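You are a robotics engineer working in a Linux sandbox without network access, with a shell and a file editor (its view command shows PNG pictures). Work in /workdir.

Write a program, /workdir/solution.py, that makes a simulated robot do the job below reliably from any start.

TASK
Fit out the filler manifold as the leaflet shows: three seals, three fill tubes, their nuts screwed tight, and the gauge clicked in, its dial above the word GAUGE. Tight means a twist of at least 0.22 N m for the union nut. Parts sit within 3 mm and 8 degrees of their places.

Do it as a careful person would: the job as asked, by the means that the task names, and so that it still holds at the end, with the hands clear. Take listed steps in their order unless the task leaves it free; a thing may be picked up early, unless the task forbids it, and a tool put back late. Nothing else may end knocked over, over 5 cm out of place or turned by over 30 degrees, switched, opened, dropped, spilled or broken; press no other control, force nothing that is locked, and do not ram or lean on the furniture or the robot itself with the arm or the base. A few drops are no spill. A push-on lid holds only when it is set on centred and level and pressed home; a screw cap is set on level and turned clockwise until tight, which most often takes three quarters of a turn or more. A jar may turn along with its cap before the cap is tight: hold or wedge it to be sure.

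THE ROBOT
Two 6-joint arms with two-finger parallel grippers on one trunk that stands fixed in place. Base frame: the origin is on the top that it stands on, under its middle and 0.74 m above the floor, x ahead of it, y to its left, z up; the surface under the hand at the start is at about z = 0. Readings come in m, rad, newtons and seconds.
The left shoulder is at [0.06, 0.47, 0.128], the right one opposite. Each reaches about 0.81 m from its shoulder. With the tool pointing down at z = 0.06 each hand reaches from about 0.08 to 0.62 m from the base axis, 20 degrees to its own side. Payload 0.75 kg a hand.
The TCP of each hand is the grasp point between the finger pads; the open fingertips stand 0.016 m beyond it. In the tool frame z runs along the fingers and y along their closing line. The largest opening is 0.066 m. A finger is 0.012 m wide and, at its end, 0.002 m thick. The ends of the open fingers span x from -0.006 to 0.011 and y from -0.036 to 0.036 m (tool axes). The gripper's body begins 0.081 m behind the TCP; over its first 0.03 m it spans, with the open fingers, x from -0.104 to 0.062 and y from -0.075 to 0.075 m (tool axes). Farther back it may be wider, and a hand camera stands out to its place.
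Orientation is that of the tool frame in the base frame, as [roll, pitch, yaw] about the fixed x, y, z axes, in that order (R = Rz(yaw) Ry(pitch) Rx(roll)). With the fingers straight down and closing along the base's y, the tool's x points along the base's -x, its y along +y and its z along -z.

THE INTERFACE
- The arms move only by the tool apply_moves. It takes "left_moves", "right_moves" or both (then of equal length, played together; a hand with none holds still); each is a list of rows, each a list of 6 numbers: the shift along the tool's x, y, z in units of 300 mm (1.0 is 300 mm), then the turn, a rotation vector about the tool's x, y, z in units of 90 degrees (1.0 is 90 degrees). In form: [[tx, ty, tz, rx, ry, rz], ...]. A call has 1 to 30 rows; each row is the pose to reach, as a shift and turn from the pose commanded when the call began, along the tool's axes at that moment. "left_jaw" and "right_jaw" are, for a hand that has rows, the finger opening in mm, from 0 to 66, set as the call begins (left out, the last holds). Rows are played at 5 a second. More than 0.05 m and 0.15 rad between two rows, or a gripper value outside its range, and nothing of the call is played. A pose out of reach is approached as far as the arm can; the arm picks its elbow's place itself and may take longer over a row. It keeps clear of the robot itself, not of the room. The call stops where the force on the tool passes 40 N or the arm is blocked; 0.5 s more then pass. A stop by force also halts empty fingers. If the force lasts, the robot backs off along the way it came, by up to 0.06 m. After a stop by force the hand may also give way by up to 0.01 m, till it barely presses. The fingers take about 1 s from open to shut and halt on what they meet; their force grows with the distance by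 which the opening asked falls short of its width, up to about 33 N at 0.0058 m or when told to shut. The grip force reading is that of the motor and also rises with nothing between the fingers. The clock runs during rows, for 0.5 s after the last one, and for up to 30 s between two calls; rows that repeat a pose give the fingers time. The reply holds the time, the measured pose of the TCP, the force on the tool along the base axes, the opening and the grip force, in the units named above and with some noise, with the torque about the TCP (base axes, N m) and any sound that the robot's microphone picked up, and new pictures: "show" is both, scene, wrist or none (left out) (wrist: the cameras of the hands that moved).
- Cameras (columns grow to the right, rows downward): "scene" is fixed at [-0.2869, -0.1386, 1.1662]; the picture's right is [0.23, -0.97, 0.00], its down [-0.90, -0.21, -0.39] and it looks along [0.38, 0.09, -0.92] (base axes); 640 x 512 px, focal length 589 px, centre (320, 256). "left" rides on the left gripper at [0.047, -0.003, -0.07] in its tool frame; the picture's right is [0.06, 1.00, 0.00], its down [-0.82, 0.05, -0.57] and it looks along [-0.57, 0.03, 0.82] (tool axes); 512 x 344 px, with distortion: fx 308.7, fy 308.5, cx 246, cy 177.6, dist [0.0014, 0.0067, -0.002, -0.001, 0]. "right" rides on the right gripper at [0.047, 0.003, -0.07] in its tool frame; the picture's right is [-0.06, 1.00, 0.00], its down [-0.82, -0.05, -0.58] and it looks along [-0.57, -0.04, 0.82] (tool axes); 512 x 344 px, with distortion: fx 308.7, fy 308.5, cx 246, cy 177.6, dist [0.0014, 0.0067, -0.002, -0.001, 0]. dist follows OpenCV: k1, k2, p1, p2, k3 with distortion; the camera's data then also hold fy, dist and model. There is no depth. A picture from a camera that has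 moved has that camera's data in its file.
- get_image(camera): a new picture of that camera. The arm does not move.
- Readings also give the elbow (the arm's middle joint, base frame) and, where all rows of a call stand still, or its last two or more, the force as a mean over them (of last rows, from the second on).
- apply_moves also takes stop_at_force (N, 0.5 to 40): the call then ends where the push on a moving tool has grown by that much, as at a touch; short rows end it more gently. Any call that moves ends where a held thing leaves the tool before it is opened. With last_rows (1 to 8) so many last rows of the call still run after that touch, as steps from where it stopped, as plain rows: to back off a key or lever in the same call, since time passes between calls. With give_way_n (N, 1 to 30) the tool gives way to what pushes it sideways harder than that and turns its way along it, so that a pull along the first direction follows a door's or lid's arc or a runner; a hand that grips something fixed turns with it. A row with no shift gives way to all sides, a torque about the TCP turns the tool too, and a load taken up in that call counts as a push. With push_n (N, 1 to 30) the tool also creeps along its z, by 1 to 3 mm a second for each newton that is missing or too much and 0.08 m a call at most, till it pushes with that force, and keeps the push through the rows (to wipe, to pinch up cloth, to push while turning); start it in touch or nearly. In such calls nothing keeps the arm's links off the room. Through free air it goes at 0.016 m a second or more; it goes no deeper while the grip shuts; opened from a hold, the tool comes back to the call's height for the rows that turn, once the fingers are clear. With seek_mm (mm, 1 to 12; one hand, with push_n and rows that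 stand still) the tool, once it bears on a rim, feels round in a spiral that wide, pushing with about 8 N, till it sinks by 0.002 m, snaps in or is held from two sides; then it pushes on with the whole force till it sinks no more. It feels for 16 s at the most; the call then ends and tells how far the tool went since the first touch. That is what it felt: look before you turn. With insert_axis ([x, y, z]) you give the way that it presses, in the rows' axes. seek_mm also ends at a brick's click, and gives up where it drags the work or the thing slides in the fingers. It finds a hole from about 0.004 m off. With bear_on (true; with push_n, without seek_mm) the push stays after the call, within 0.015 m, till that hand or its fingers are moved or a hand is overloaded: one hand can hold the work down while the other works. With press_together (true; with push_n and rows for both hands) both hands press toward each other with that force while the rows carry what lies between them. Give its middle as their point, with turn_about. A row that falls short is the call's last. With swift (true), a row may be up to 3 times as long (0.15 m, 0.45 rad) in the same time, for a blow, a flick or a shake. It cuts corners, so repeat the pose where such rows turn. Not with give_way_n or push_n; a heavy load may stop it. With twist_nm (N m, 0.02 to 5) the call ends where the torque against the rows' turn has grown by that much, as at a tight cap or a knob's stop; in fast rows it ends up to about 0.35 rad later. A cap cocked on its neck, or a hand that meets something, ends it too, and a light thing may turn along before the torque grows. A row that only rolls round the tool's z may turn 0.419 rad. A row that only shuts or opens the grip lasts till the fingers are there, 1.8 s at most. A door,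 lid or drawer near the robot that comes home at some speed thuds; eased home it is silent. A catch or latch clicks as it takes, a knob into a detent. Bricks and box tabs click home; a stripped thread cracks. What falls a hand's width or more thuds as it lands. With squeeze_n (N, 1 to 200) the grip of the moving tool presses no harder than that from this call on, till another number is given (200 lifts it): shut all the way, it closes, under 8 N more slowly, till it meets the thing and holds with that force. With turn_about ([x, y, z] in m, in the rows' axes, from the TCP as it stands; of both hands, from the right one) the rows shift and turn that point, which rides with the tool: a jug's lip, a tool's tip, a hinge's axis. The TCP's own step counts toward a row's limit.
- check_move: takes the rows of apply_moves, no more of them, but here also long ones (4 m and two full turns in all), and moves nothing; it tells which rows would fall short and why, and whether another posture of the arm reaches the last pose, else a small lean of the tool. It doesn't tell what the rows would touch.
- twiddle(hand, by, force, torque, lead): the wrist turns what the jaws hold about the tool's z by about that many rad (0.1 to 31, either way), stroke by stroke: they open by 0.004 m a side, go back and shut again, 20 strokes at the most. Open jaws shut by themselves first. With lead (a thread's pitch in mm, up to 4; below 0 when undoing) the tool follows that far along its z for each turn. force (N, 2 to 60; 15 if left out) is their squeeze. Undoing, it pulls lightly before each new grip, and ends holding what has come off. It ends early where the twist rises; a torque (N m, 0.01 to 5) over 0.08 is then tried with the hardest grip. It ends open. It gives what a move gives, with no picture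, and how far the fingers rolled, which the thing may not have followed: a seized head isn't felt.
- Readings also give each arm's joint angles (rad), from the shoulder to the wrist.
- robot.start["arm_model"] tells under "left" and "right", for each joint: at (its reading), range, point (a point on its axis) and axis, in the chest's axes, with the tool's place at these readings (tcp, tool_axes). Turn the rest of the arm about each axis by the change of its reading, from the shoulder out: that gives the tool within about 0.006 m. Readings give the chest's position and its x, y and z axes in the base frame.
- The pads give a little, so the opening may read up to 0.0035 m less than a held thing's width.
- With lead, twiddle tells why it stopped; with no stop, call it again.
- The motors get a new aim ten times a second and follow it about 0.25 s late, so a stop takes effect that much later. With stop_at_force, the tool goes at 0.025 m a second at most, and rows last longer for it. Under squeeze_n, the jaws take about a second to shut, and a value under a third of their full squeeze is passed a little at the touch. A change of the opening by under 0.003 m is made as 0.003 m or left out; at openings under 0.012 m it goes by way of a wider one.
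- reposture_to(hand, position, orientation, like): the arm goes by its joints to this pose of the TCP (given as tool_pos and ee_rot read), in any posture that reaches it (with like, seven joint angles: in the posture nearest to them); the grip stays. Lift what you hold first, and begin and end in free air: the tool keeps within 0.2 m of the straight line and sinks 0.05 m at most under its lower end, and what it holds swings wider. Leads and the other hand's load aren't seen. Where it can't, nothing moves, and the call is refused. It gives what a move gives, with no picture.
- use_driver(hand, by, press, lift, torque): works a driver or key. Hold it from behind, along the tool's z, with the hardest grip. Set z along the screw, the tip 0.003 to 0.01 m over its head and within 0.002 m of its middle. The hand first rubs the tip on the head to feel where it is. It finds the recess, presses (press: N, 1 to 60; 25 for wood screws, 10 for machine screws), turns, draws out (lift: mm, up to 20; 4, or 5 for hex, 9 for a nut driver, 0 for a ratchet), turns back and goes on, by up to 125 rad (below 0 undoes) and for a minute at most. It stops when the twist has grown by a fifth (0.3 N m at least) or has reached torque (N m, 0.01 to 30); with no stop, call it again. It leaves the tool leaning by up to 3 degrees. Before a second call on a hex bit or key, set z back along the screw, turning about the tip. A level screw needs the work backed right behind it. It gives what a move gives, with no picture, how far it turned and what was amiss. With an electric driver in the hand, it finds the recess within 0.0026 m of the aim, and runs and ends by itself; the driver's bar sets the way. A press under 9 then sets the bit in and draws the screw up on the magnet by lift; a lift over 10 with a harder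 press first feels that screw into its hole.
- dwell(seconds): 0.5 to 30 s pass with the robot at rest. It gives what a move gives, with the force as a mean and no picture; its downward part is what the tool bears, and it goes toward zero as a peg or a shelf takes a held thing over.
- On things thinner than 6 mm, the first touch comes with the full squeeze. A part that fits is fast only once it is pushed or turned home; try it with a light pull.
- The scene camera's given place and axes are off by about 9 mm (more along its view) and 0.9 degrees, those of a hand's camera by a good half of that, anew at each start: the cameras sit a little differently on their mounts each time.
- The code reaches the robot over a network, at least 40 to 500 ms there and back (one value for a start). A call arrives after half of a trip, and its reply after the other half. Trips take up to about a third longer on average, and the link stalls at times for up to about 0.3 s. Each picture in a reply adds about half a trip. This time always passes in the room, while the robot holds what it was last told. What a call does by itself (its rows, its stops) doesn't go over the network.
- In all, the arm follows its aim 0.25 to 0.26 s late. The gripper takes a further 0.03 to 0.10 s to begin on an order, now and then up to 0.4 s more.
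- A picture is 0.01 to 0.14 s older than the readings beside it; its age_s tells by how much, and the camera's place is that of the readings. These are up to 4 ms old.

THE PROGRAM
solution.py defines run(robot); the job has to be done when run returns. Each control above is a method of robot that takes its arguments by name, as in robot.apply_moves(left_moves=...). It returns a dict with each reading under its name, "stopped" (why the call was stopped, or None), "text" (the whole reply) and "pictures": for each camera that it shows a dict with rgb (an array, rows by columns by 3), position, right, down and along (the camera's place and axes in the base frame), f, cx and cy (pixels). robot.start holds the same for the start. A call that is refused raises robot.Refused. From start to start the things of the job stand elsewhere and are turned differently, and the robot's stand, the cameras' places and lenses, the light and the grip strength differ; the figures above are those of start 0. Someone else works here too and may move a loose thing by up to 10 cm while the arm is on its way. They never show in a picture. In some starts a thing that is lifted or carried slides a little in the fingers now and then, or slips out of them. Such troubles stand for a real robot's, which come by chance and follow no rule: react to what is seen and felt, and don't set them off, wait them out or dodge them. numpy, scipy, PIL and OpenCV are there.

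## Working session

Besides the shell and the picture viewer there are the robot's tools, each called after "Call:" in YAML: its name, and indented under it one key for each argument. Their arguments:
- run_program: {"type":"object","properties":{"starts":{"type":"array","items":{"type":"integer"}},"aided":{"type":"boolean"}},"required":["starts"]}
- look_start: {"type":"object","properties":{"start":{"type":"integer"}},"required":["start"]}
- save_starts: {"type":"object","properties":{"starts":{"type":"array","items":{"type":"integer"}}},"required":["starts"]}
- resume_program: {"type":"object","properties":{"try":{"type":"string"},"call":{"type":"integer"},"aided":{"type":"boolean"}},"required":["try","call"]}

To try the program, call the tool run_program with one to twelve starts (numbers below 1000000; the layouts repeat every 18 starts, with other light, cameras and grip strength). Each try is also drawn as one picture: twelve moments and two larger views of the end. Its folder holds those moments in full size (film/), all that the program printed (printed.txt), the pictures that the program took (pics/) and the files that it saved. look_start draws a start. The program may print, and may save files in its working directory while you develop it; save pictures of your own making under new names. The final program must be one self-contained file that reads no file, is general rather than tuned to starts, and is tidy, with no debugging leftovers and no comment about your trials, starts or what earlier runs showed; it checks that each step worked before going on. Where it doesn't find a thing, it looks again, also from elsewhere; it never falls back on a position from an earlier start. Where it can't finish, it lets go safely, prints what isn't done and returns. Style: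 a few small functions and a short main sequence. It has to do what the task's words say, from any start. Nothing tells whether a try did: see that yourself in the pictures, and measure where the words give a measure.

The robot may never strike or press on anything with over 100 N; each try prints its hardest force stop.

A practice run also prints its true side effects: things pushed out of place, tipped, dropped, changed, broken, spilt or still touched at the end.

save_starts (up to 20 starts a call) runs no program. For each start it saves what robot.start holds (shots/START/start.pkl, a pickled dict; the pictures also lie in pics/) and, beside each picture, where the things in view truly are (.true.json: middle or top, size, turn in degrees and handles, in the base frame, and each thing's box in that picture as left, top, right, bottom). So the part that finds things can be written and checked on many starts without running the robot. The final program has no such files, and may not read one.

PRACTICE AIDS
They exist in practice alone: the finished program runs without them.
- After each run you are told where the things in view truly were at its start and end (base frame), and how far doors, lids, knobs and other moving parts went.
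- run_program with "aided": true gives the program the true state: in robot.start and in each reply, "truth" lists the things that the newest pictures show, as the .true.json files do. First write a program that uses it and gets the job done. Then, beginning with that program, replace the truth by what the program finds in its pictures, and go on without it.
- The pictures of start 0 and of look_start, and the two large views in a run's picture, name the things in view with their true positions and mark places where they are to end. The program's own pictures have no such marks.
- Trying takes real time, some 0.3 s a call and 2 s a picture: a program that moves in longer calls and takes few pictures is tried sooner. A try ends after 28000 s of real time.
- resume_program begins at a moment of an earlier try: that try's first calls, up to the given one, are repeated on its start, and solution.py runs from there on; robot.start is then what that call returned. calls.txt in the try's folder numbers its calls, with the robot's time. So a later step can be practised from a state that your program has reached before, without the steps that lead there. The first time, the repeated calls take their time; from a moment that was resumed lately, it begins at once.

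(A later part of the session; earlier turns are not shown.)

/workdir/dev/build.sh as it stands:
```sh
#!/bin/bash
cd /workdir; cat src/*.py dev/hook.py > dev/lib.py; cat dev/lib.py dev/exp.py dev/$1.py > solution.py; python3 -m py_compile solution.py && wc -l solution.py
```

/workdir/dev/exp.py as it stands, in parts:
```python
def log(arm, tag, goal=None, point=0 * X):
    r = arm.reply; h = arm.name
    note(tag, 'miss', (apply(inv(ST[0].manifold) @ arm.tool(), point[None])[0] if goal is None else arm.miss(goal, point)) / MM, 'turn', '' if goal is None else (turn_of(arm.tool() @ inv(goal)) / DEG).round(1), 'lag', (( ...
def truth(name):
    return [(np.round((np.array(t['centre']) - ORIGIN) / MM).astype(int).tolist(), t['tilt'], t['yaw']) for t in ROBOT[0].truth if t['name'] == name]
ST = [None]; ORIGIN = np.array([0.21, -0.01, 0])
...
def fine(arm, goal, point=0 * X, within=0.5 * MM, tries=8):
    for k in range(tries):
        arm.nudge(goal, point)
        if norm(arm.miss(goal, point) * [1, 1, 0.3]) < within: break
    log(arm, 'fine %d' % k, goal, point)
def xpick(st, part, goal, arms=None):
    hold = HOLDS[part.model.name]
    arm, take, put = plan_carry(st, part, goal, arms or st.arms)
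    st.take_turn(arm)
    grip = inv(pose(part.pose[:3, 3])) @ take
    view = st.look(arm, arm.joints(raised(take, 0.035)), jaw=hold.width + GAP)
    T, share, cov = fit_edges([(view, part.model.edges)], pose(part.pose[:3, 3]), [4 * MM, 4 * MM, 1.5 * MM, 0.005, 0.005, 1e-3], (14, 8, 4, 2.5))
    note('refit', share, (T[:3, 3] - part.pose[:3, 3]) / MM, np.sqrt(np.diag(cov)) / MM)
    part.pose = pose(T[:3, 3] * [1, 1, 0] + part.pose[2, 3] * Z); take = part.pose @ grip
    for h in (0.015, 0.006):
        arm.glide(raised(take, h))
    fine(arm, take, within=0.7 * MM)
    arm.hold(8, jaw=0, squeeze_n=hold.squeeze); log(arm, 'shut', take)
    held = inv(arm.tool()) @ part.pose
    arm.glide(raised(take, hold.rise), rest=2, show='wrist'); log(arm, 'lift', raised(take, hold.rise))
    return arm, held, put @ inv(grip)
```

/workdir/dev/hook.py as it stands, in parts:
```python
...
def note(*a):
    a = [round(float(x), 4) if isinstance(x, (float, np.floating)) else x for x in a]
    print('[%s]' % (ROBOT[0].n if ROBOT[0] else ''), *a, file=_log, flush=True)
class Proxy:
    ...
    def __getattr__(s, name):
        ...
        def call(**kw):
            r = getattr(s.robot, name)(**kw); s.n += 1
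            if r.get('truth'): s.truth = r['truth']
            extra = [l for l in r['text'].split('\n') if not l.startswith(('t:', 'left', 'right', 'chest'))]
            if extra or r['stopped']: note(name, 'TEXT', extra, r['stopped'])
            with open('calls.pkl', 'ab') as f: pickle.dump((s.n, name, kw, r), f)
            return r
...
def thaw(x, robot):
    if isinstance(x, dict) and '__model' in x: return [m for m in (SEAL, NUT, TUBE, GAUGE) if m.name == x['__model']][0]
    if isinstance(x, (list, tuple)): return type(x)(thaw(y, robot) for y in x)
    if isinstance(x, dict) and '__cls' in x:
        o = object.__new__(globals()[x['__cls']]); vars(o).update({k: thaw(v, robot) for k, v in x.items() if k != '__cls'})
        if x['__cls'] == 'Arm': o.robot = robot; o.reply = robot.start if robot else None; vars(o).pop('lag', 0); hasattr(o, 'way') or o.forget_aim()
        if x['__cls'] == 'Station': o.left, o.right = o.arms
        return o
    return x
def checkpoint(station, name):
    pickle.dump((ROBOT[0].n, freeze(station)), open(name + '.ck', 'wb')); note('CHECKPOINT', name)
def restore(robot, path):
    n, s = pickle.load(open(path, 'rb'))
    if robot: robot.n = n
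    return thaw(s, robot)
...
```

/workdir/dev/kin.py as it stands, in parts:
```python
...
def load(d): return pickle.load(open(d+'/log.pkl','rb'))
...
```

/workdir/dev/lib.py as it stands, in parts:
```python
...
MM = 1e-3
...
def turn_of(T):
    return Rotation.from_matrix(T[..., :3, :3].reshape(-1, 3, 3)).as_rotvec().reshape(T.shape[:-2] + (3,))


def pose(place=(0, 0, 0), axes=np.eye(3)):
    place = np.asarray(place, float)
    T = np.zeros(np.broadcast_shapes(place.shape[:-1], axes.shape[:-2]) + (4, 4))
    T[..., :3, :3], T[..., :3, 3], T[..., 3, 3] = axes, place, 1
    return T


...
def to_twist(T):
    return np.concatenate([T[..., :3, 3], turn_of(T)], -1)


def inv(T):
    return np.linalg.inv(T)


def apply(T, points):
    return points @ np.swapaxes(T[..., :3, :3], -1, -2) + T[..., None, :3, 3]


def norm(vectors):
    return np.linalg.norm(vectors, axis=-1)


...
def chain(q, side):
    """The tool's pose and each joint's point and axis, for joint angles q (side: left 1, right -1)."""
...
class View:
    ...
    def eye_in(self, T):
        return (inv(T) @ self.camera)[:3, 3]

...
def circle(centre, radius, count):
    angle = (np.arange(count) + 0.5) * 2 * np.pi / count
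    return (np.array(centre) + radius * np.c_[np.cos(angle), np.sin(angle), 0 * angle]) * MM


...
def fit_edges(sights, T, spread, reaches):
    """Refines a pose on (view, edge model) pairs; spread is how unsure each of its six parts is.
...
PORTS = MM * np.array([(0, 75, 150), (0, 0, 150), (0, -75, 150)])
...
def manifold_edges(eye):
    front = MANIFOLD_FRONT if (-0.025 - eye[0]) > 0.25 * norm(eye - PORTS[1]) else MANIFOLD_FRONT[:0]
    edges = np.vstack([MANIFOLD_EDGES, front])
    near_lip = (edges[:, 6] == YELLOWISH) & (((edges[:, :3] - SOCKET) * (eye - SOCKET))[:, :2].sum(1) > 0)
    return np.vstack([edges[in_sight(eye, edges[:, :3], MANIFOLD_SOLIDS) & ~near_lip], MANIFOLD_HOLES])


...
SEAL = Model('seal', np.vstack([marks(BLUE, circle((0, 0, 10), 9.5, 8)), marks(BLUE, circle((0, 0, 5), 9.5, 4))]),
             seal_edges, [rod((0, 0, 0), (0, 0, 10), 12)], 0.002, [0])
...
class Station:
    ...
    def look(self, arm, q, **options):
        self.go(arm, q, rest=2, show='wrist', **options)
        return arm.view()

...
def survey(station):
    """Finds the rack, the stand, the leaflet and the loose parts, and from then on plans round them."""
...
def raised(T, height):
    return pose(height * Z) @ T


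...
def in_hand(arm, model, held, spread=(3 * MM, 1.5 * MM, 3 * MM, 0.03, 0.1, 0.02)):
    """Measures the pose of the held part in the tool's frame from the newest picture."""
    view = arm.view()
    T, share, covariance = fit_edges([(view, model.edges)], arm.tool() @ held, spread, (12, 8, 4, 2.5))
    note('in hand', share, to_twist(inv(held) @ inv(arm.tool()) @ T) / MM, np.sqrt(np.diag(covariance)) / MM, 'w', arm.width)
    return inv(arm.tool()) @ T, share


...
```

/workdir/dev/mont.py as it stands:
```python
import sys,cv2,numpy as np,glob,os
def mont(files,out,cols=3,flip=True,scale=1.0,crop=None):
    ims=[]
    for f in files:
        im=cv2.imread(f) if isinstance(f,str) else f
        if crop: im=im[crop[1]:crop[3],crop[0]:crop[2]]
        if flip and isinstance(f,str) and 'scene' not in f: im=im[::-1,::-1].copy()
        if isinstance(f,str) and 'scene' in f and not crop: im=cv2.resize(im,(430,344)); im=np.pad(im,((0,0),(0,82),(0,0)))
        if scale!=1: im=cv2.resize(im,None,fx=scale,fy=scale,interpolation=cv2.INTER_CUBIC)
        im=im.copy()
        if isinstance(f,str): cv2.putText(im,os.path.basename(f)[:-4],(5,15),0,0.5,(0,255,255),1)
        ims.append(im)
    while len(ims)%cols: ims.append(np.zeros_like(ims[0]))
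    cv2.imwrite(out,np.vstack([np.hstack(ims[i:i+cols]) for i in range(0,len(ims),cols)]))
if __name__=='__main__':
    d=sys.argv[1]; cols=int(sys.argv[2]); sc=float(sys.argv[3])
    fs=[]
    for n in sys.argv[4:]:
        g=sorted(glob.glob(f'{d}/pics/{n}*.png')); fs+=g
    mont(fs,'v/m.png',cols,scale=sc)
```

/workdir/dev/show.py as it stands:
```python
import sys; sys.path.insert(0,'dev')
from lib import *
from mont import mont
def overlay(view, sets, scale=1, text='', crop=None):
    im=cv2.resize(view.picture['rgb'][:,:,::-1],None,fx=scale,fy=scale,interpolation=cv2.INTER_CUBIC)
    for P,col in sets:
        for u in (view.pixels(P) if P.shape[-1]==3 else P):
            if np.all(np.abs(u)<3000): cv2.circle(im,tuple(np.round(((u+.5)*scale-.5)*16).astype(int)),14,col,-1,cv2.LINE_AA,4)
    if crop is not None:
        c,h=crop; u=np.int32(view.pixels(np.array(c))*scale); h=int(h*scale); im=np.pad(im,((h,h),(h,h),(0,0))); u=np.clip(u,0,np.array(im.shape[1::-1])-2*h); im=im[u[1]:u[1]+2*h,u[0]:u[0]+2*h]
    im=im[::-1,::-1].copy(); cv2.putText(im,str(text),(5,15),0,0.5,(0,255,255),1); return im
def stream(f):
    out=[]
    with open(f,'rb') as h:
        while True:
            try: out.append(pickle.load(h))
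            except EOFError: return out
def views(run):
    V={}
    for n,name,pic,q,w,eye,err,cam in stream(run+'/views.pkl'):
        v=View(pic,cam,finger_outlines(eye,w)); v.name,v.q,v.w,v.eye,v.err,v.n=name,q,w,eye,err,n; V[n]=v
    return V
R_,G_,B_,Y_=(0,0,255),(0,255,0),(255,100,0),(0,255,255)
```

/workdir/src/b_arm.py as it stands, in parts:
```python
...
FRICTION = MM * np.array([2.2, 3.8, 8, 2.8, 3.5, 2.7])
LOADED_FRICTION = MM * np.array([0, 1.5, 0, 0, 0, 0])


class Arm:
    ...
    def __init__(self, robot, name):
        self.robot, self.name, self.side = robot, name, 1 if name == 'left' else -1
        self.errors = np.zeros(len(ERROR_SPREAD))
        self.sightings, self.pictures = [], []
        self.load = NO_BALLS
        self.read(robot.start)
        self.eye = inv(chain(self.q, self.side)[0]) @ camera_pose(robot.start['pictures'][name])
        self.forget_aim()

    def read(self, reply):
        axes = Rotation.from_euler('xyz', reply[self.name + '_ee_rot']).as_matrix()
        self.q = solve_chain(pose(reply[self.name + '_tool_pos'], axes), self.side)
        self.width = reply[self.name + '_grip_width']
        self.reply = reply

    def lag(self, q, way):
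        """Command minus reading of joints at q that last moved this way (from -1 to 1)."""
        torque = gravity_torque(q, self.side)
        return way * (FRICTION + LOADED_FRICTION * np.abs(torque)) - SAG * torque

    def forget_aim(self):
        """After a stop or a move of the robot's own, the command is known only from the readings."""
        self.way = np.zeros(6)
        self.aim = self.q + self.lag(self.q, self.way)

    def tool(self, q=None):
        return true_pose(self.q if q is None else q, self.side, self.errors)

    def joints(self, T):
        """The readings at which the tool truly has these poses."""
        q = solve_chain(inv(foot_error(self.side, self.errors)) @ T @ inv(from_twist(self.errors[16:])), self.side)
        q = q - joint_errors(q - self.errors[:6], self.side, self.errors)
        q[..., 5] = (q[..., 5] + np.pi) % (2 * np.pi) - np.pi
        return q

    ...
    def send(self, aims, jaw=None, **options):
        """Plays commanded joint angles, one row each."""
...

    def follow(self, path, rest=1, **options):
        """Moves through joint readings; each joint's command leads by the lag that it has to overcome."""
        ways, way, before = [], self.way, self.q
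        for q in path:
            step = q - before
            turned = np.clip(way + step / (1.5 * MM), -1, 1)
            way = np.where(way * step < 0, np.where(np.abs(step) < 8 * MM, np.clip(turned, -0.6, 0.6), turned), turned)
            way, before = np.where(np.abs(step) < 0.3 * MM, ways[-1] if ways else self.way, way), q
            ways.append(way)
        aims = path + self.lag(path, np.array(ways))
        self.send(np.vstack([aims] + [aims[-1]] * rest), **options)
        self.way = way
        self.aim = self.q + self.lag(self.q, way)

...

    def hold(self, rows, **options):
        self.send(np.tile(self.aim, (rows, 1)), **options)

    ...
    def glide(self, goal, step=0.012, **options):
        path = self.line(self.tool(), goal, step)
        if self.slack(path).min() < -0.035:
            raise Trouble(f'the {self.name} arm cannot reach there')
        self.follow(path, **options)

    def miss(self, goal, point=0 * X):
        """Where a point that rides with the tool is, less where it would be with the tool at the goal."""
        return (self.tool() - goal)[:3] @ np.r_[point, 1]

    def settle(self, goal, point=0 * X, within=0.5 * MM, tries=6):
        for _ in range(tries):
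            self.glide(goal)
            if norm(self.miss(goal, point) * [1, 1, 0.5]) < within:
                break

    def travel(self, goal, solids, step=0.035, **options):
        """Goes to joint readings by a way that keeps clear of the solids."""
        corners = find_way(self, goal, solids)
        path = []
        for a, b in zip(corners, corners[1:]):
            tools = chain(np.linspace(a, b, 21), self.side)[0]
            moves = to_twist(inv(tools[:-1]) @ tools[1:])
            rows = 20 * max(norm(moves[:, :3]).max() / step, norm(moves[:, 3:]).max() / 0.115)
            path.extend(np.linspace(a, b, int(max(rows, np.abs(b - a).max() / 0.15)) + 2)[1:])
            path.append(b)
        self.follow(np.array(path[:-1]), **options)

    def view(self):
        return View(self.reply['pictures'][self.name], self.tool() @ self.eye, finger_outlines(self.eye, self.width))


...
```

Call:
resume_program:
  try: "011_start0"
  call: 54
  aided: true

```text
start 0: the program ran to its end; ended at 373 s after 70 calls; force stops 1, the hardest at 40 N; side effects: fill seal is still touched; picture: runs/017_start0/film.png
truly, at the start (base frame, m): tube seal middle [0.374, -0.033, 0.005], turned 160.0 degrees; fill tube middle [0.135, 0.26, 0.089], turned -90.0 degrees; tube seal middle [0.085, -0.097, 0.005], turned 148.0 degrees; fill tube middle [0.2, 0.26, 0.089], turned -90.0 degrees; tube seal middle [0.102, -0.197, 0.005], turned 59.0 degrees; fill tube middle [0.265, 0.26, 0.089], turned -90.0 degrees; union nut middle [0.091, -0.31, 0.012], turned -39.0 degrees; union nut middle [0.201, -0.285, 0.012], turned -139.0 degrees; union nut middle [0.015, -0.246, 0.012], turned 47.0 degrees; pressure gauge middle [0.275, -0.48, 0.012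], turned 135.0 degrees; leaflet middle [0.462, -0.394, 0.133], turned -89.0 degrees
truly, at the end (base frame, m): tube seal middle [0.211, 0.064, 0.153], turned 180.0 degrees; fill tube middle [0.135, 0.26, 0.089], turned -90.0 degrees; tube seal middle [0.213, -0.012, 0.156], turned 157.0 degrees; fill tube middle [0.2, 0.26, 0.089], turned -90.0 degrees; tube seal middle [0.231, -0.109, 0.142], turned 18.0 degrees; fill tube middle [0.265, 0.26, 0.089], turned -90.0 degrees; union nut middle [0.091, -0.31, 0.012], turned -39.0 degrees; union nut middle [0.201, -0.285, 0.012], turned -139.0 degrees; union nut middle [0.015, -0.246, 0.012], turned 47.0 degrees; pressure gauge middle [0.275, -0.48, 0.012], turned 135.0 degrees
```

```bash
cd /workdir && cut -c1-330 runs/017_start0/notes.txt
```

```text
[54] plan seal -0.5934 ('right', array([ 1.378,  0.001,  2.339,  0.021,  0.856, -2.621]), array([ 1.172,  0.195,  1.517,  0.019,  1.489, -2.65 ]), np.float64(0.0))
[57] refit 0.9756 [ 1.035 -0.567  0.493] [0.151 0.157 0.545 4.825 4.836 1.   ]
[61] fine 1 miss [ 0.587  0.11  -0.706] turn [-0.  -0.1 -0.3] lag [-1. -0.  2. -2. -3. -1.] F [1.1, 1.9, 5.4] w 0.04 0.1 t 217.5
[62] shut miss [-0.065 -0.743 -1.661] turn [-0.2  0.2  0.1] lag [ 0. -2. -0. -7. -3. 10.] F [0.49, 2.72, 2.55] w 0.0233 4.8 t 220.9
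[63] lift miss [-1.12   1.326  1.365] turn [-0.1 -0.   0.4] lag [  2. -19. -15.  -2.   4.   3.] F [0.83, 0.35, -7.87] w 0.0233 4.3 t 222.8
[63] in hand 1.0 [ -0.18   -0.844   0.596 -22.929  26.879  -0.141] [ 0.24   0.227  0.501 12.97  14.662 19.44 ] w 0.0233
[64] in hand 1.0 [  0.043  -0.111  -0.204 -13.328  -4.633  -0.224] [ 0.223  0.21   0.497 12.834 14.745 19.468] w 0.0233
[69] fine 3 miss [-0.037 -0.221 -1.214] turn [-0.3  0.1 -0. ] lag [ 2. -2. -1.  4. -3. -3.] F [1.1, 0.8, 3.6] w 0.0233 3.8 t 232.3
[70] apply_moves TEXT ['the right tool went since the first touch: [-0.0016, -0.0036, 0.0002]'] None
[70] seek miss [-1.595 -2.358  0.787] turn [1.6 0.1 0.9] lag [  8.  28. -46. -11.  44.  22.] F [-0.26, -1.73, 12.79] w 0.0232 6.6 t 249.6
[70] in hand 0.9355 [  1.756   2.193  -0.239  60.733 -50.827   0.65 ] [ 0.237  0.201  0.562 11.989 15.786 19.469] w 0.0232
[71] hold miss [-1.585 -2.375  0.78 ] turn [1.5 0.1 0.9] lag [  8.  27. -45. -10.  42.  21.] F [-6.03, -5.65, 14.41] w 0.0232 6.9 t 251.2
[72] open miss [-5.005  1.476  1.451] turn [ 2.2 -0.1  1.4] lag [ -3.  28. -45. -12.  52.  20.] F [-4.22, 1.87, 15.45] w 0.0332 0.0 t 253.1
[73] up miss [  8.35   -5.829 -16.643] turn [-2.6  0.7 -1. ] lag [ -2.  -2. -17.  -2.   4.   3.] F [-5.89, -9.52, -3.55] w 0.0343 1.0 t 255.1
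[73] seal 0.4571 [   3.048   -1.435    3.427   12.558   36.98  -174.507] [([164, -23, 5], 0, 160.0), ([-125, -87, 5], 0, 148.0), ([3, -77, 159], 30, 53.0)]
[73] plan seal -0.57 ('left', array([ 1.521,  0.884,  0.862, -0.009,  1.414,  2.701]), array([ 1.26 ,  0.524,  1.008, -0.01 ,  1.629,  2.616]), np.float64(0.0))
[77] refit 0.9512 [-0.103 -0.499  1.659] [0.097 0.168 0.497 4.851 4.793 1.   ]
[80] fine 0 miss [-0.036  0.221 -0.084] turn [-0.2  0.   0.1] lag [ 2. -6. -1. -3. -3.  2.] F [0.2, -4.6, 4.5] w 0.0398 0.1 t 276.8
[81] shut miss [ 0.548  1.946 -2.338] turn [ 0.5 -0.3  0.2] lag [  1. -12.   3.   2. -13.  -2.] F [-0.17, 8.94, 2.72] w 0.023 6.6 t 280.3
[82] lift miss [-1.979 -1.01   4.6  ] turn [-0.1 -0.1 -0.2] lag [  2. -42. -17.   2.   4.  -3.] F [-0.2, -1.01, -6.84] w 0.023 6.5 t 282.3
[82] in hand 1.0 [ -0.143   0.289   1.268  40.399 -17.839  -1.949] [ 0.133  0.225  0.384 11.421 11.958 19.258] w 0.023
[83] in hand 1.0 [ 0.04   0.12  -0.21   5.816  4.429 -1.6  ] [ 0.125  0.199  0.372 10.854 11.777 19.26 ] w 0.023
[90] fine 5 miss [-0.264 -0.188 -0.775] turn [-0.6 -0.5 -0.1] lag [  0. -36.  -1.  -3.  -1.  -1.] F [6.8, -21.3, 5.3] w 0.023 5.9 t 294.1
[91] apply_moves TEXT ['the left tool went since the first touch: [0.0012, -0.0023, -0.0029]', 'stops so far: 1, the hardest at 40 N', 'stopped in row 2 (left hand): the force on the tool passed its limit at 40 N (the readings are from after the stop); the commanded pose is now the measured one'] stopped in row 2 (left hand): th
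[91] seek miss [ 3.025 -2.65  -0.141] turn [-2.1 -1.1 -0.3] lag [ -0. -23. -31.  -1.  43.   3.] F [0.45, -2.1, 11.66] w 0.023 6.3 t 300.1
[91] in hand 0.8621 [ 0.03   0.374  2.435 57.916  1.03  -1.424] [ 0.131  0.205  0.362 13.302 12.293 19.442] w 0.023
[92] apply_moves TEXT ['stops so far: 1, the hardest at 40 N'] None
[92] hold miss [ 3.028 -2.681 -0.119] turn [-2.2 -1.1 -0.3] lag [  0. -22. -33.  -2.  46.   3.] F [2.83, -8.72, 4.88] w 0.023 6.7 t 301.6
[93] apply_moves TEXT ['stops so far: 1, the hardest at 40 N'] None
[93] open miss [ 7.592 -3.071  0.17 ] turn [-2.6 -1.3  0.4] lag [  8. -22. -33.  -1.  54.  -1.] F [3.87, -9.12, 2.28] w 0.0335 0.0 t 304.0
[94] apply_moves TEXT ['stops so far: 1, the hardest at 40 N'] None
[94] up miss [-5.841  0.381 -4.257] turn [ 0.9  0.4 -0.6] lag [  2.  -4. -17.   2.   4.   3.] F [-5.11, 16.77, -6.03] w 0.034 0.0 t 305.7
[94] seal 0.5385 [  2.199  -3.187   3.686 -65.464 -19.674 174.47 ] [([164, -23, 5], 0, 160.0), ([3, -2, 156], 9, 157.0), ([21, -99, 142], 180, 18.0)]
[94] plan seal -0.7565 ('right', array([ 0.933,  0.634,  1.344, -0.006,  1.01 ,  0.09 ]), array([ 1.279,  0.592,  0.909, -0.002,  1.489,  0.078]), np.float64(12.000000000000016))
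[95] apply_moves TEXT ['stops so far: 1, the hardest at 40 N'] None
[96] apply_moves TEXT ['stops so far: 1, the hardest at 40 N'] None
[97] apply_moves TEXT ['stops so far: 1, the hardest at 40 N'] None
[98] apply_moves TEXT ['stops so far: 1, the hardest at 40 N'] None
[98] refit 0.9512 [0.085 0.488 1.763] [0.195 0.206 0.508 4.768 4.761 1.   ]
[99] apply_moves TEXT ['stops so far: 1, the hardest at 40 N'] None
[100] apply_moves TEXT ['stops so far: 1, the hardest at 40 N'] None
[101] apply_moves TEXT ['stops so far: 1, the hardest at 40 N'] None
[102] apply_moves TEXT ['stops so far: 1, the hardest at 40 N'] None
[103] apply_moves TEXT ['stops so far: 1, the hardest at 40 N'] None
[104] apply_moves TEXT ['stops so far: 1, the hardest at 40 N'] None
[105] apply_moves TEXT ['stops so far: 1, the hardest at 40 N'] None
[106] apply_moves TEXT ['stops so far: 1, the hardest at 40 N'] None
[107] apply_moves TEXT ['stops so far: 1, the hardest at 40 N'] None
[108] apply_moves TEXT ['stops so far: 1, the hardest at 40 N'] None
[108] fine 7 miss [ 0.124  0.108 -2.435] turn [-0.   0.1 -0.1] lag [-1. -5. -1.  1.  3. -0.] F [0.4, 1.1, 1.6] w 0.0402 0.4 t 330.2
[109] apply_moves TEXT ['stops so far: 1, the hardest at 40 N'] None
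[109] shut miss [ 0.654 -0.705 -2.359] turn [-0.1  0.1 -0.1] lag [ 1. -5. -0.  0.  1.  2.] F [-0.33, 0.0, 1.96] w 0.0232 6.4 t 333.8
[110] apply_moves TEXT ['stops so far: 1, the hardest at 40 N'] None
[110] lift miss [1.831 0.285 4.753] turn [ 0.4 -0.2 -0.2] lag [  2. -38. -17.   1.   3.  -3.] F [0.95, 1.03, -7.17] w 0.0232 7.1 t 335.8
[110] in hand 1.0 [  0.891  -0.443   1.166  31.458 -41.25    1.948] [ 0.312  0.314  0.477 10.927 11.673 19.539] w 0.0232
[111] apply_moves TEXT ['stops so far: 1, the hardest at 40 N'] None
[111] in hand 0.9667 [-0.     0.127  0.007 11.946  7.092  2.516] [ 0.31   0.313  0.526 10.604 12.712 19.533] w 0.0229
[112] apply_moves TEXT ['stops so far: 1, the hardest at 40 N'] None
[113] apply_moves TEXT ['stops so far: 1, the hardest at 40 N'] None
[114] apply_moves TEXT ['stops so far: 1, the hardest at 40 N'] None
[115] apply_moves TEXT ['stops so far: 1, the hardest at 40 N'] None
[116] apply_moves TEXT ['stops so far: 1, the hardest at 40 N'] None
[117] apply_moves TEXT ['stops so far: 1, the hardest at 40 N'] None
[118] apply_moves TEXT ['stops so far: 1, the hardest at 40 N'] None
[119] apply_moves TEXT ['stops so far: 1, the hardest at 40 N'] None
[120] apply_moves TEXT ['stops so far: 1, the hardest at 40 N'] None
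[120] fine 7 miss [ 0.266  1.986 -0.464] turn [-0.   0.1 -0. ] lag [-2. -5. -1.  3.  3.  3.] F [-0.8, 3.3, 2.8] w 0.023 5.6 t 350.1
[121] apply_moves TEXT ['the right tool went since the first touch: [-0.0028, -0.0037, 0.0002]', 'stops so far: 1, the hardest at 40 N'] None
[121] seek miss [-2.337  1.306  2.441] turn [ 1.7 -0.   5.6] lag [   4.   54. -110.  -21.   83.  105.] F [-0.71, 1.03, 13.76] w 0.0229 6.4 t 367.4
[121] in hand 0.9667 [  0.03    0.092   0.573  32.984 -41.204   2.353] [ 0.307  0.292  0.499 12.407 12.834 19.53 ] w 0.0229
[122] apply_moves TEXT ['stops so far: 1, the hardest at 40 N'] None
[122] hold miss [-2.239  1.308  2.443] turn [ 1.7 -0.   5.5] lag [   4.   54. -110.  -21.   83.  103.] F [0.11, 11.47, 20.19] w 0.0229 5.7 t 368.9
[123] apply_moves TEXT ['stops so far: 1, the hardest at 40 N'] None
[123] open miss [-7.263  2.717  2.746] turn [ 1.8 -0.   5.5] lag [  -6.   54. -110.  -20.   82.   93.] F [-1.7, 9.22, 19.23] w 0.0332 0.0 t 370.9
[124] apply_moves TEXT ['stops so far: 1, the hardest at 40 N'] None
[124] up miss [  5.375  -2.437 -27.314] turn [-3.2  1.  -0.2] lag [ -2.  -6. -17.  -3.   3.   3.] F [-9.57, -19.37, -6.34] w 0.0344 1.3 t 372.7
[124] seal 0.7429 [ -0.741  -2.627   2.695  -6.293  46.015 349.008] [([1, 74, 153], 2, 180.0), ([3, -2, 156], 9, 157.0), ([21, -99, 142], 180, 18.0)]
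[124] CHECKPOINT seals
[124] real 230.4972 cpu 3.9401
```

```bash
cd /workdir && ls start0/pics shots/0 shots/0/pics 2>/dev/null | head -30; python3 -c "
import json,glob
for f in glob.glob('shots/0/pics/*scene*.true.json'):
    d=json.load(open(f)); d=d if isinstance(d,list) else d.get('things',d)
    for t in d[:2]+d[-2:]: print(t)
"; python3 -c "
import cv2
im=cv2.imread('runs/017_start0/film.png'); print(im.shape)
im=cv2.imread('start0/pics/000_scene.png'); print(im.shape)"
```

```text
shots/0:
pics
start.pkl

shots/0/pics:
000_left.json
000_left.png
000_left.true.json
000_right.json
000_right.png
000_right.true.json
000_scene.json
000_scene.png
000_scene.true.json

start0/pics:
000_left.json
000_left.png
000_right.json
000_right.png
000_scene.json
000_scene.png
{'name': 'tube seal', 'centre': [0.374, -0.033, 0.005], 'size': [0.024, 0.024, 0.01], 'yaw': 160.0, 'tilt': 0, 'foot_top_z': [0.0, 0.01], 'box': [318, 179, 329, 191]}
{'name': 'fill tube', 'centre': [0.135, 0.26, 0.089], 'size': [0.024, 0.024, 0.165], 'yaw': -90.0, 'tilt': 0, 'foot_top_z': [0.006, 0.171], 'box': [143, 214, 157, 229]}
{'name': 'pressure gauge', 'centre': [0.275, -0.48, 0.012], 'size': [0.05, 0.024, 0.079], 'yaw': 135.0, 'tilt': 90, 'foot_top_z': [0.0, 0.024], 'box': [499, 247, 530, 280]}
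{'name': 'leaflet', 'centre': [0.462, -0.394, 0.133], 'size': [0.42, 0.193, 0.265], 'yaw': -89.0, 'tilt': 0, 'foot_top_z': [0.0, 0.265], 'box': [389, 72, 637, 240]}
(1000, 1280, 3)
(512, 640, 3)
```

View /workdir/runs/017_start0/film.png

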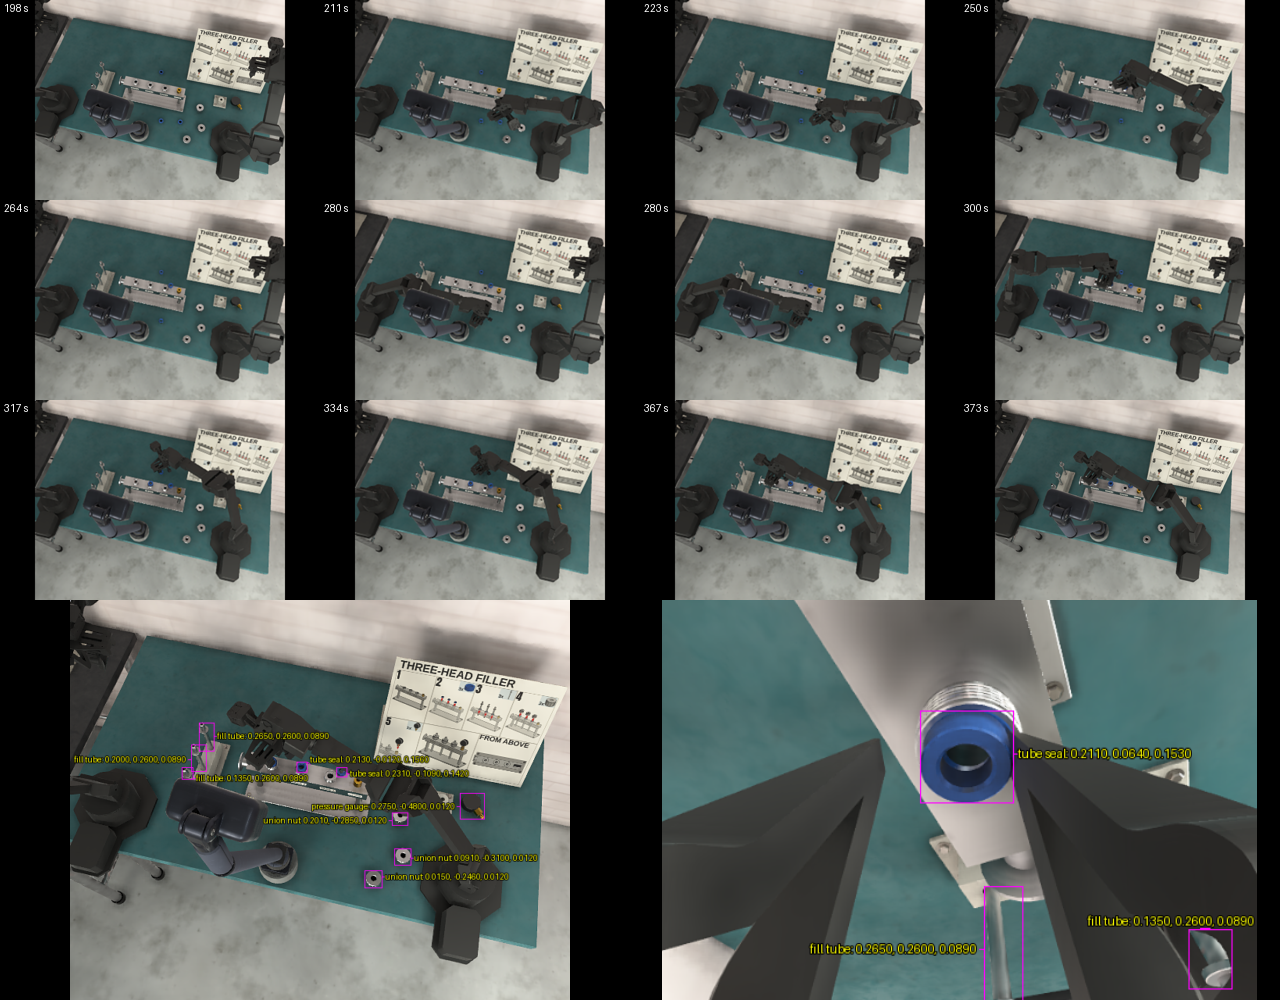

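```bash
cd /workdir && python3 - <<'EOF'
b=open('src/b_arm.py').read()
b=b.replace('''LOADED_FRICTION = MM * np.array([0, 1.5, 0, 0, 0, 0])
''','''LOADED_FRICTION = MM * np.array([0, 1.5, 0, 0, 0, 0])
STIFFNESS = np.array([43, 265, 227, 10.4, 37, 10.4])
''')
old=b[b.index('    def forget_aim'):b.index('    def tool(')]
new='''    def forget_aim(self):
        """After a move of the robot's own, the command is known only from the readings."""
        self.aim = self.q + self.lag(self.q, 0)

'''
b=b.replace(old,new)
b=b.replace('''                self.forget_aim()
                raise''','''                self.aim = self.q
                raise''')
old=b[b.index('    def follow'):b.index('    def hold(')]
new='''    def follow(self, path, rest=1, push=None, point=0 * X, **options):
        """Moves through joint readings; each joint's command leads by the lag that it has to overcome.

        With push, the move may end in touch, and the point that rides with the tool bears down with that force.
        """
        steps = np.diff(np.vstack([self.q, path]), axis=0)
        aims = path + self.lag(path, np.clip(steps * len(path) / (2 * MM), -1, 1))
        aims -= (push or 0) * self.jacobian(point)[2] / STIFFNESS
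        self.send(np.vstack([aims] + [aims[-1]] * rest), **options)
        if push is None:
            self.aim = self.aim - 0.5 * np.clip(path[-1] - self.q, -0.012, 0.012)

    def jacobian(self, point):
        _, points, axes = chain(self.q + self.errors[:6], self.side)
        return np.hstack([np.cross(axes, apply(self.tool(), point[None]) - points), axes]).T

    def nudge(self, goal, point=0 * X, **options):
        """A fine move of a point that rides with the tool; it spares the elbow, and gives up some tilt for that."""
        weights = np.array([1, 1, 0.5, 0.04, 0.04, 0.02])
        wanted = weights * np.r_[-self.miss(goal, point), turn_of(goal @ inv(self.tool()))]
        slopes = weights[:, None] * self.jacobian(point)
        damping = np.array([0.02, 0.02, 0.02 if np.abs(self.joints(goal) - self.q)[2] > 0.018 else 1, 0.04, 0.02, 0.02])
        step = np.linalg.solve(slopes.T @ slopes + np.diag(damping ** 2), slopes.T @ wanted)
        self.follow((self.q + step)[None], point=point, **options)

'''
b=b.replace(old,new)
old=b[b.index('    def settle'):b.index('    def travel')]
new='''    def settle(self, goal, point=0 * X, within=0.5 * MM, tries=8):
        for k in range(tries):
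            self.nudge(goal, point)
            if norm(self.miss(goal, point) * [1, 1, 0.3]) < within:
                break
        note('settle', k + 1, self.miss(goal, point) / MM)

'''
b=b.replace(old,new)
open('src/b_arm.py','w').write(b)
h=open('dev/hook.py').read()
h=h.replace("startswith(('t:', 'left', 'right', 'chest'))","startswith(('t:', 'left', 'right', 'chest', 'stops so far'))").replace("hasattr(o, 'way') or o.forget_aim()","'011' in CK[0] and o.forget_aim()").replace("def restore(robot, path):\n","CK = ['']\ndef restore(robot, path):\n    CK[0] = path\n")
open('dev/hook.py','w').write(h)
e=open('dev/exp.py').read()
e=e.replace("fine(arm, take, within=0.7 * MM)","arm.settle(take, within=0.7 * MM)")
e+='''
def on_manifold(st, view, spot):
    shift = np.r_[spot, 0, 0, 0, 0]
    T = st.manifold @ pose(spot)
    F, share, cov = fit_edges([(view, lambda eye: manifold_edges(eye + spot) - shift)], T, [1.5 * MM, 1.5 * MM, 2.5 * MM, 0.01, 0.01, 0.01], (8, 4, 2.5))
    note('manifold', share, to_twist(inv(T) @ F) / MM, np.sqrt(np.diag(cov))[:3] / MM)
    return T @ inv(F)
'''
open('dev/exp.py','w').write(e)
EOF
cat > dev/x2.py <<'EOF'
@harness
def run(robot):
    ST[0] = st = restore(robot, '../011_start0/survey.ck')
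    st.parts = [p for p in st.parts if p.pose[1, 3] < 0.5]
    seals = sorted([p for p in st.parts if p.model is SEAL], key=lambda p: p.pose[1, 3])
    for part, k in zip(seals, (2, 1, 0)):
        port = apply(st.manifold, PORTS)[k]
        arm, held, goal = xpick(st, part, port)
        held, share = in_hand(arm, SEAL, held)
        st.parts.remove(part)
        put = goal @ inv(held)
        st.look(arm, arm.joints(raised(put, 0.02)))
        held, share = in_hand(arm, SEAL, held); put = goal @ inv(held); p = held[:3, 3]
        on_manifold(st, arm.view(), PORTS[k])
        arm.glide(raised(put, 0.008))
        for off in ((0, 0, 0), (1.5, 0, 0), (0, 1.5, 0), (0, 0, 0)):
            aim = pose(np.array(off) * MM) @ put
            arm.settle(raised(aim, 0.003), p)
            arm.nudge(raised(aim, -0.002), p, push=2, show='wrist'); log(arm, 'touch', put, p)
            fix = on_manifold(st, arm.view(), PORTS[k]); h2, _ = in_hand(arm, SEAL, held); note('   SEAL AT', to_twist(inv(goal) @ fix @ arm.tool() @ h2) / MM, 'true', truth('tube seal'))
        arm.nudge(raised(aim, -0.002), p, push=10, show='wrist'); log(arm, 'press', put, p)
        fix = on_manifold(st, arm.view(), PORTS[k]); h2, _ = in_hand(arm, SEAL, held); note('   SEAL AT', to_twist(inv(goal) @ fix @ arm.tool() @ h2) / MM, 'true', truth('tube seal'))
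        arm.nudge(arm.tool(), p, push=1); log(arm, 'ease', put, p)
        arm.hold(5, jaw=0.034); log(arm, 'open', put, p)
        arm.glide(raised(put, 0.03), rest=2, show='wrist'); view = arm.view(); log(arm, 'up', raised(put, 0.03))
        T, share, cov = fit_edges([(view, SEAL.edges)], goal, [3 * MM] * 3 + [0.1, 0.1, 1e-3], (12, 8, 4, 2.5))
        note('seal', share, to_twist(inv(goal) @ on_manifold(st, view, PORTS[k]) @ T) / MM, truth('tube seal'))
    checkpoint(st, 'seals')
EOF
dev/build.sh x2
```

```text
1194 solution.py
```

Call:
resume_program:
  try: "011_start0"
  call: 54
  aided: true

```text
start 0: the program ran to its end; ended at 393 s after 116 calls; force stops 0; side effects: none; picture: runs/018_start0/film.png
truly, at the start (base frame, m): tube seal middle [0.374, -0.033, 0.005], turned 160.0 degrees; fill tube middle [0.135, 0.26, 0.089], turned -90.0 degrees; tube seal middle [0.085, -0.097, 0.005], turned 148.0 degrees; fill tube middle [0.2, 0.26, 0.089], turned -90.0 degrees; tube seal middle [0.102, -0.197, 0.005], turned 59.0 degrees; fill tube middle [0.265, 0.26, 0.089], turned -90.0 degrees; union nut middle [0.091, -0.31, 0.012], turned -39.0 degrees; union nut middle [0.201, -0.285, 0.012], turned -139.0 degrees; union nut middle [0.015, -0.246, 0.012], turned 47.0 degrees; pressure gauge middle [0.275, -0.48, 0.012], turned 135.0 degrees; leaflet middle [0.462, -0.394, 0.133], turned -89.0 degrees
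truly, at the end (base frame, m): tube seal middle [0.21, 0.065, 0.153], turned 176.0 degrees; fill tube middle [0.135, 0.26, 0.089], turned -90.0 degrees; tube seal middle [0.21, -0.009, 0.153], turned 155.0 degrees; fill tube middle [0.2, 0.26, 0.089], turned -90.0 degrees; tube seal middle [0.21, -0.085, 0.153], turned 54.0 degrees; fill tube middle [0.265, 0.26, 0.089], turned -90.0 degrees; union nut middle [0.091, -0.31, 0.012], turned -39.0 degrees; union nut middle [0.201, -0.285, 0.012], turned -139.0 degrees; union nut middle [0.015, -0.246, 0.012], turned 47.0 degrees; pressure gauge middle [0.275, -0.48, 0.012], turned 135.0 degrees
```

```bash
cd /workdir && grep -v -E "plan|refit|in hand|shut|lift" runs/018_start0/notes.txt | sed -E 's/([0-9]\.[0-9])[0-9]+/\1/g; s/ +/ /g; s/\(\[[-0-9, ]*, 5\], 0, [-0-9.]*\),? ?//g' | cut -c1-200
```

```text
[64] settle 5 [-0.0 0.3 0.5]
[67] manifold 0.7 [ 0.1 0.0 0.4 0.3 -3.6 0.5] [0.1 0.1 0.4]
[70] settle 2 [-0.1 -0.4 -0.4]
[71] touch miss [ 0.4 0.3 -1.8] turn [-0.6 0. -0.1] lag [-1. -0. -5. 5. -1. -2.] F [-3.6, -10.4, 1.1] w 0.0 4.6 t 234.4
[71] manifold 0.8 [ 0.1 -0.1 -0.0 1.6 -3.2 -0.4] [0.0 0.1 0.2]
[71] SEAL AT [ 1.2 1.4 1.3 5.1 -31.9 -0.9] true [([0, -75, 153], 0, 50.0)]
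[75] settle 4 [-0.0 0.2 -0.2]
[76] touch miss [ 0.5 0.4 -1.7] turn [-0.6 0.5 -0.2] lag [-1. 0. -5. -2. 3. -0.] F [-1.9, -3.2, 4.5] w 0.0 4.4 t 240.6
[76] manifold 0.8 [-0.1 -0.2 0.0 0.5 -2.0 -0.6] [0.0 0.1 0.2]
[76] SEAL AT [ 1.0 1.1 0.2 4.5 -17.8 0.3] true [([0, -75, 153], 1, 52.0)]
[83] settle 7 [ 0.3 0.2 -0.1]
[84] touch miss [-0.1 0.5 -1.9] turn [-0.9 0.3 -0. ] lag [ 1. 1. -7. 2. 1. 1.] F [-2.5, -7.5, 0.6] w 0.0 6.9 t 250.7
[84] manifold 0.8 [ 0.1 0.0 0.0 0.8 -4.2 0.4] [0.0 0.1 0.2]
[84] SEAL AT [ 1.0 1.5 2.0 -16.0 -26.4 -0.3] true [([-1, -75, 154], 2, 53.0)]
[91] settle 7 [-0.0 -0.1 0.5 ]
[92] touch miss [ 0.8 0.6 -1.8 ] turn [-0.5 0.2 -0.2] lag [ 1. -3. 7. 2. -5. -2.] F [0.7, 3.9, 13.0] w 0.0 6.4 t 260.5
[92] manifold 0.8 [ 0.4 -0.2 -0.0 2.4 -3.3 -0.4] [0.0 0.1 0.2]
[92] SEAL AT [ 0.8 1.4 0.9 -6.1 -15.9 -1.4] true [([0, -75, 154], 0, 54.0)]
[93] press miss [ 0.8 0.5 -1.8] turn [-0.5 0.3 -0.2] lag [ 4. -2. 6. 5. 9. -0.] F [1.0, 0.3, 5.4] w 0.0 6.5 t 261.8
[93] manifold 0.8 [ 0.5 -0.3 0.0 1.1 -2.6 -0.3] [0.0 0.1 0.2]
[93] SEAL AT [ 0.7 1.5 0.8 3.9 -7.8 -4.4] true [([0, -75, 154], 0, 54.0)]
[94] ease miss [ 0.7 0.6 -1.8] turn [-0.5 0.3 -0.2] lag [ -0. -14. -7. 1. 0. -0.] F [-1.5, -1.8, -2.3] w 0.0 6.2 t 263.1
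[95] open miss [ 1.1 0.6 -1.6] turn [-0.5 0.1 -0.3] lag [ -1. -14. -6. 4. 1. -2.] F [-0.8, -2.6, -1.4] w 0.0 0.0 t 265.1
[96] up miss [-0.4 0.8 1.5] turn [0.1 0. 0.3] lag [ 1. -28. -14. 2. 2. -1.] F [1.5, 3.0, -4.9] w 0.0 0.1 t 266.9
[96] manifold 0.8 [-0.0 -0.7 -0.8 4.7 -2.3 -1.3] [0.1 0.1 0.5]
[96] seal 0.6 [ -0.7 0.4 -1.6 -60.5 63.6 1.2] [([0, -75, 153], 0, 54.0)]
[103] settle 1 [0.3 0.1 1.2]
[106] manifold 0.6 [-0.9 -1.0 2.0 -8.1 -5.9 -3.9] [0.0 0.1 0.2]
[113] settle 6 [ 0.2 -0.2 0.8]
[114] touch miss [ 0.0 -0.0 1.3] turn [ 0.3 0.1 -0.3] lag [ 0. -1. 3. -1. -3. 3.] F [2.4, -8.8, 14.1] w 0.0 7.0 t 307.3
[114] manifold 0.8 [-0.3 -0.0 0.2 -0.1 -0.5 -0.2] [0.1 0.1 0.3]
[114] SEAL AT [ 0.4 -0.2 1.4 -7.8 -0.9 -6.8] true [([0, 0, 156], 3, 157.0), ([0, -75, 153], 0, 54.0)]
[116] settle 2 [-0.1 -0.1 -0.7]
[117] touch miss [ 1.5 -0.7 1.5] turn [-0.1 0. -0.1] lag [-0. 3. 8. -3. -5. 1.] F [-0.9, 0.0, 10.3] w 0.0 7.2 t 310.9
[117] manifold 0.8 [-0.6 -0.1 0.9 -7.5 -3.3 -2.7] [0.0 0.1 0.1]
[117] SEAL AT [ 2.1 -0.9 1.0 29.3 -25.3 0.8] true [([2, 0, 156], 2, 157.0), ([0, -75, 153], 0, 54.0)]
[120] settle 3 [ 0.2 -0.0 0.0]
[121] touch miss [-0.0 0.9 1.8] turn [ 0.1 -0.2 -0.1] lag [-1. 3. 2. 1. 0. -2.] F [-0.3, -1.2, 8.7] w 0.0 7.1 t 315.8
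[121] manifold 0.8 [-0.1 0.2 0.2 1.7 0.3 -1.1] [0.0 0.1 0.2]
[121] SEAL AT [ 0.4 0.8 1.9 30.5 -38.6 -3.6] true [([0, 1, 156], 2, 156.0), ([0, -75, 153], 0, 54.0)]
[122] settle 1 [0.1 0.0 0.1]
[123] touch miss [-0.2 0.0 1.5] turn [ 0. -0.2 -0. ] lag [-1. 5. -4. 2. 1. -1.] F [-3.9, 13.0, 4.0] w 0.0 7.4 t 318.3
[123] manifold 0.7 [ 0.0 0.4 -0.5 6.0 -0.0 1.5] [0.1 0.2 0.4]
[123] SEAL AT [ -0.1 -0.2 2.5 21.9 -36.9 -4.7] true [([0, 1, 156], 2, 156.0), ([0, -75, 153], 0, 54.0)]
[124] press miss [-0.2 -0.0 1.4] turn [ 0.1 -0.1 -0. ] lag [-1. 20. 8. -3. 0. -0.] F [-0.4, 0.0, 18.5] w 0.0 7.5 t 319.6
[124] manifold 0.7 [-0.0 0.3 -0.5 5.6 1.2 2.0] [0.1 0.2 0.4]
[124] SEAL AT [ -0.1 -0.2 2.5 28.9 -34.7 -4.1 ] true [([0, 1, 156], 2, 156.0), ([0, -75, 153], 0, 54.0)]
[125] ease miss [-0.2 -0.0 1.4] turn [ 0.1 -0.1 -0. ] lag [ 0. -18. -7. -1. 0. -0.] F [2.3, -5.7, 2.2] w 0.0 7.2 t 320.9
[126] open miss [ 1.6 -0.2 1.5] turn [-0.1 -0.3 0.1] lag [ 3. -18. -9. 1. 6. -1.] F [3.0, -8.1, 3.0] w 0.0 0.2 t 323.3
[127] up miss [-1.0 -0.7 0.7] turn [-0.1 -0.1 -0.1] lag [ -0. -4. -16. 3. 4. -0.] F [-5.0, 17.0, -6.7] w 0.0 0.0 t 325.1
[127] manifold 0.7 [-0.3 0.1 -0.1 1.9 0.3 0.3] [0.1 0.2 0.4]
[127] seal 0.7 [ -1.0 -2.0 2.9 -74.0 46.1 -0.4] [([0, 1, 153], 0, 155.0), ([0, -75, 153], 0, 54.0)]
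[139] settle 6 [0.1 0.4 0.4]
[142] manifold 0.6 [-0.6 -0.3 0.8 3.7 -1.2 1.1] [0.1 0.1 0.3]
[145] settle 2 [-0.2 0.4 -0.0]
[146] touch miss [-0.6 0.2 -0.4 ] turn [-0.4 0.2 0. ] lag [-1. -1. 7. -1. -7. 0.] F [-0.6, 0.7, 10.8] w 0.0 4.5 t 360.9
[146] manifold 0.7 [-0.2 0.3 0.5 0.1 -0.7 0.5] [0.1 0.2 0.2]
[146] SEAL AT [-1.9 -1.7 2.0 19.0 -8.0 -1.7] true [([0, 75, 154], 2, 178.0), ([0, 1, 153], 0, 155.0), ([0, -75, 153], 0, 54.0)]
[154] settle 8 [-0.1 0.0 -0.5]
[155] touch miss [ 0.6 -0.9 -0.4 ] turn [-0.7 0.1 0.1] lag [ -2. -1. 7. 1. -12. 0.] F [4.4, 12.3, 16.6] w 0.0 3.9 t 371.6
[155] manifold 0.7 [-0.3 0.5 0.4 -3.2 -2.2 -0.9 ] [0.0 0.2 0.2]
[155] SEAL AT [ 0.7 -1.8 1.1 2.2 -54.3 2.3] true [([1, 74, 156], 2, 176.0), ([0, 1, 153], 0, 155.0), ([0, -75, 153], 0, 54.0)]
[163] settle 8 [ 0.4 -0.5 0.3]
[164] touch miss [ 0.3 1.7 -0.3] turn [-0.4 0.1 -0.1] lag [ 1. -2. 8. 2. -6. 0.] F [3.3, 10.0, 16.8] w 0.0 3.6 t 382.3
[164] manifold 0.6 [-0.5 0.6 0.6 -1.0 -2.4 -0.4] [0.1 0.4 0.4]
[164] SEAL AT [ 1.1 0.5 1.9 33.9 -51.7 3.7] true [([1, 77, 156], 1, 175.0), ([0, 1, 153], 0, 155.0), ([0, -75, 153], 0, 54.0)]
[165] settle 1 [ 0.0 -0.0 -0.6]
[166] touch miss [-0.0 -0.1 -0.5] turn [-0.5 0.2 -0. ] lag [ 0. -5. -1. -1. -1. -1.] F [4.1, 12.9, 14.9] w 0.0 6.3 t 385.5
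[166] manifold 0.7 [-0.4 0.5 0.5 -2.5 -0.6 -0.2] [0.1 0.3 0.3]
[166] SEAL AT [ 0.0 -1.0 1.8 36.6 -44.3 2.5 ] true [([1, 75, 156], 1, 175.0), ([0, 1, 153], 0, 155.0), ([0, -75, 153], 0, 54.0)]
[167] press miss [-0.0 -0.1 -0.4] turn [-0.1 0.1 -0.1] lag [ 0. -5. 5. 1. 11. -2.] F [6.2, 19.9, 15.0] w 0.0 5.9 t 386.8
[167] manifold 0.6 [-0.3 0.4 0.6 -0.9 -1.3 -0.3] [0.1 0.4 0.3]
[167] SEAL AT [ 0.0 -1.0 1.8 31.7 -50.9 -0.2] true [([1, 75, 156], 2, 175.0), ([0, 1, 153], 0, 155.0), ([0, -75, 153], 0, 54.0)]
[168] ease miss [ 0.5 0.9 -0.2] turn [ 0.1 -0. -0.1] lag [ 0. -21. -7. 1. 5. -1.] F [4.8, 10.5, 4.1] w 0.0 6.2 t 388.2
[169] open miss [ 0.4 0.6 -0.2] turn [ 0.1 -0. -0.1] lag [ 0. -19. -10. 1. 6. -1.] F [-1.7, -5.4, -2.0] w 0.0 0.1 t 391.0
[170] up miss [-0.1 0.5 -1.4] turn [-0. 0. 0.] lag [ 0. -6. -18. 0. 4. -3.] F [-6.2, -21.1, -7.9] w 0.0 0.0 t 392.8
[170] manifold 0.7 [-0.7 0.4 0.7 -0.2 -0.7 -1.5] [0.1 0.2 0.4]
[170] seal 0.7 [-0.7 -0.4 -0.6 14.4 -9.5 1.5] [([0, 75, 153], 0, 176.0), ([0, 1, 153], 0, 155.0), ([0, -75, 153], 0, 54.0)]
[170] CHECKPOINT seals
[170] real 278.2 cpu 4.7
```

```bash
cd /workdir && cat > dev/t15.py <<'EOF'
import sys; sys.path.insert(0,'dev')
from show import *
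V=views('runs/018_start0'); st=restore(None,'runs/018_start0/seals.ck')
ims=[]
for n,k in ((67,2),(71,2),(96,2),(106,1),(124,1),(127,1),(142,0),(167,0),(170,0)):
    v=V[n]; T=st.manifold@pose(PORTS[k]-0.002*Z)
    sets=[(apply(T,SEAL.edges(v.eye_in(T))[:,:3]),Y_),(apply(T,circle((0,0,2),15,40)),R_)]
    ims.append(overlay(v,sets,3,n,(T[:3,3]+0.005*Z,75)))
mont(ims,'v/m.png',3,scale=1)
EOF
python3 dev/t15.py
```

```text
(no output)
```

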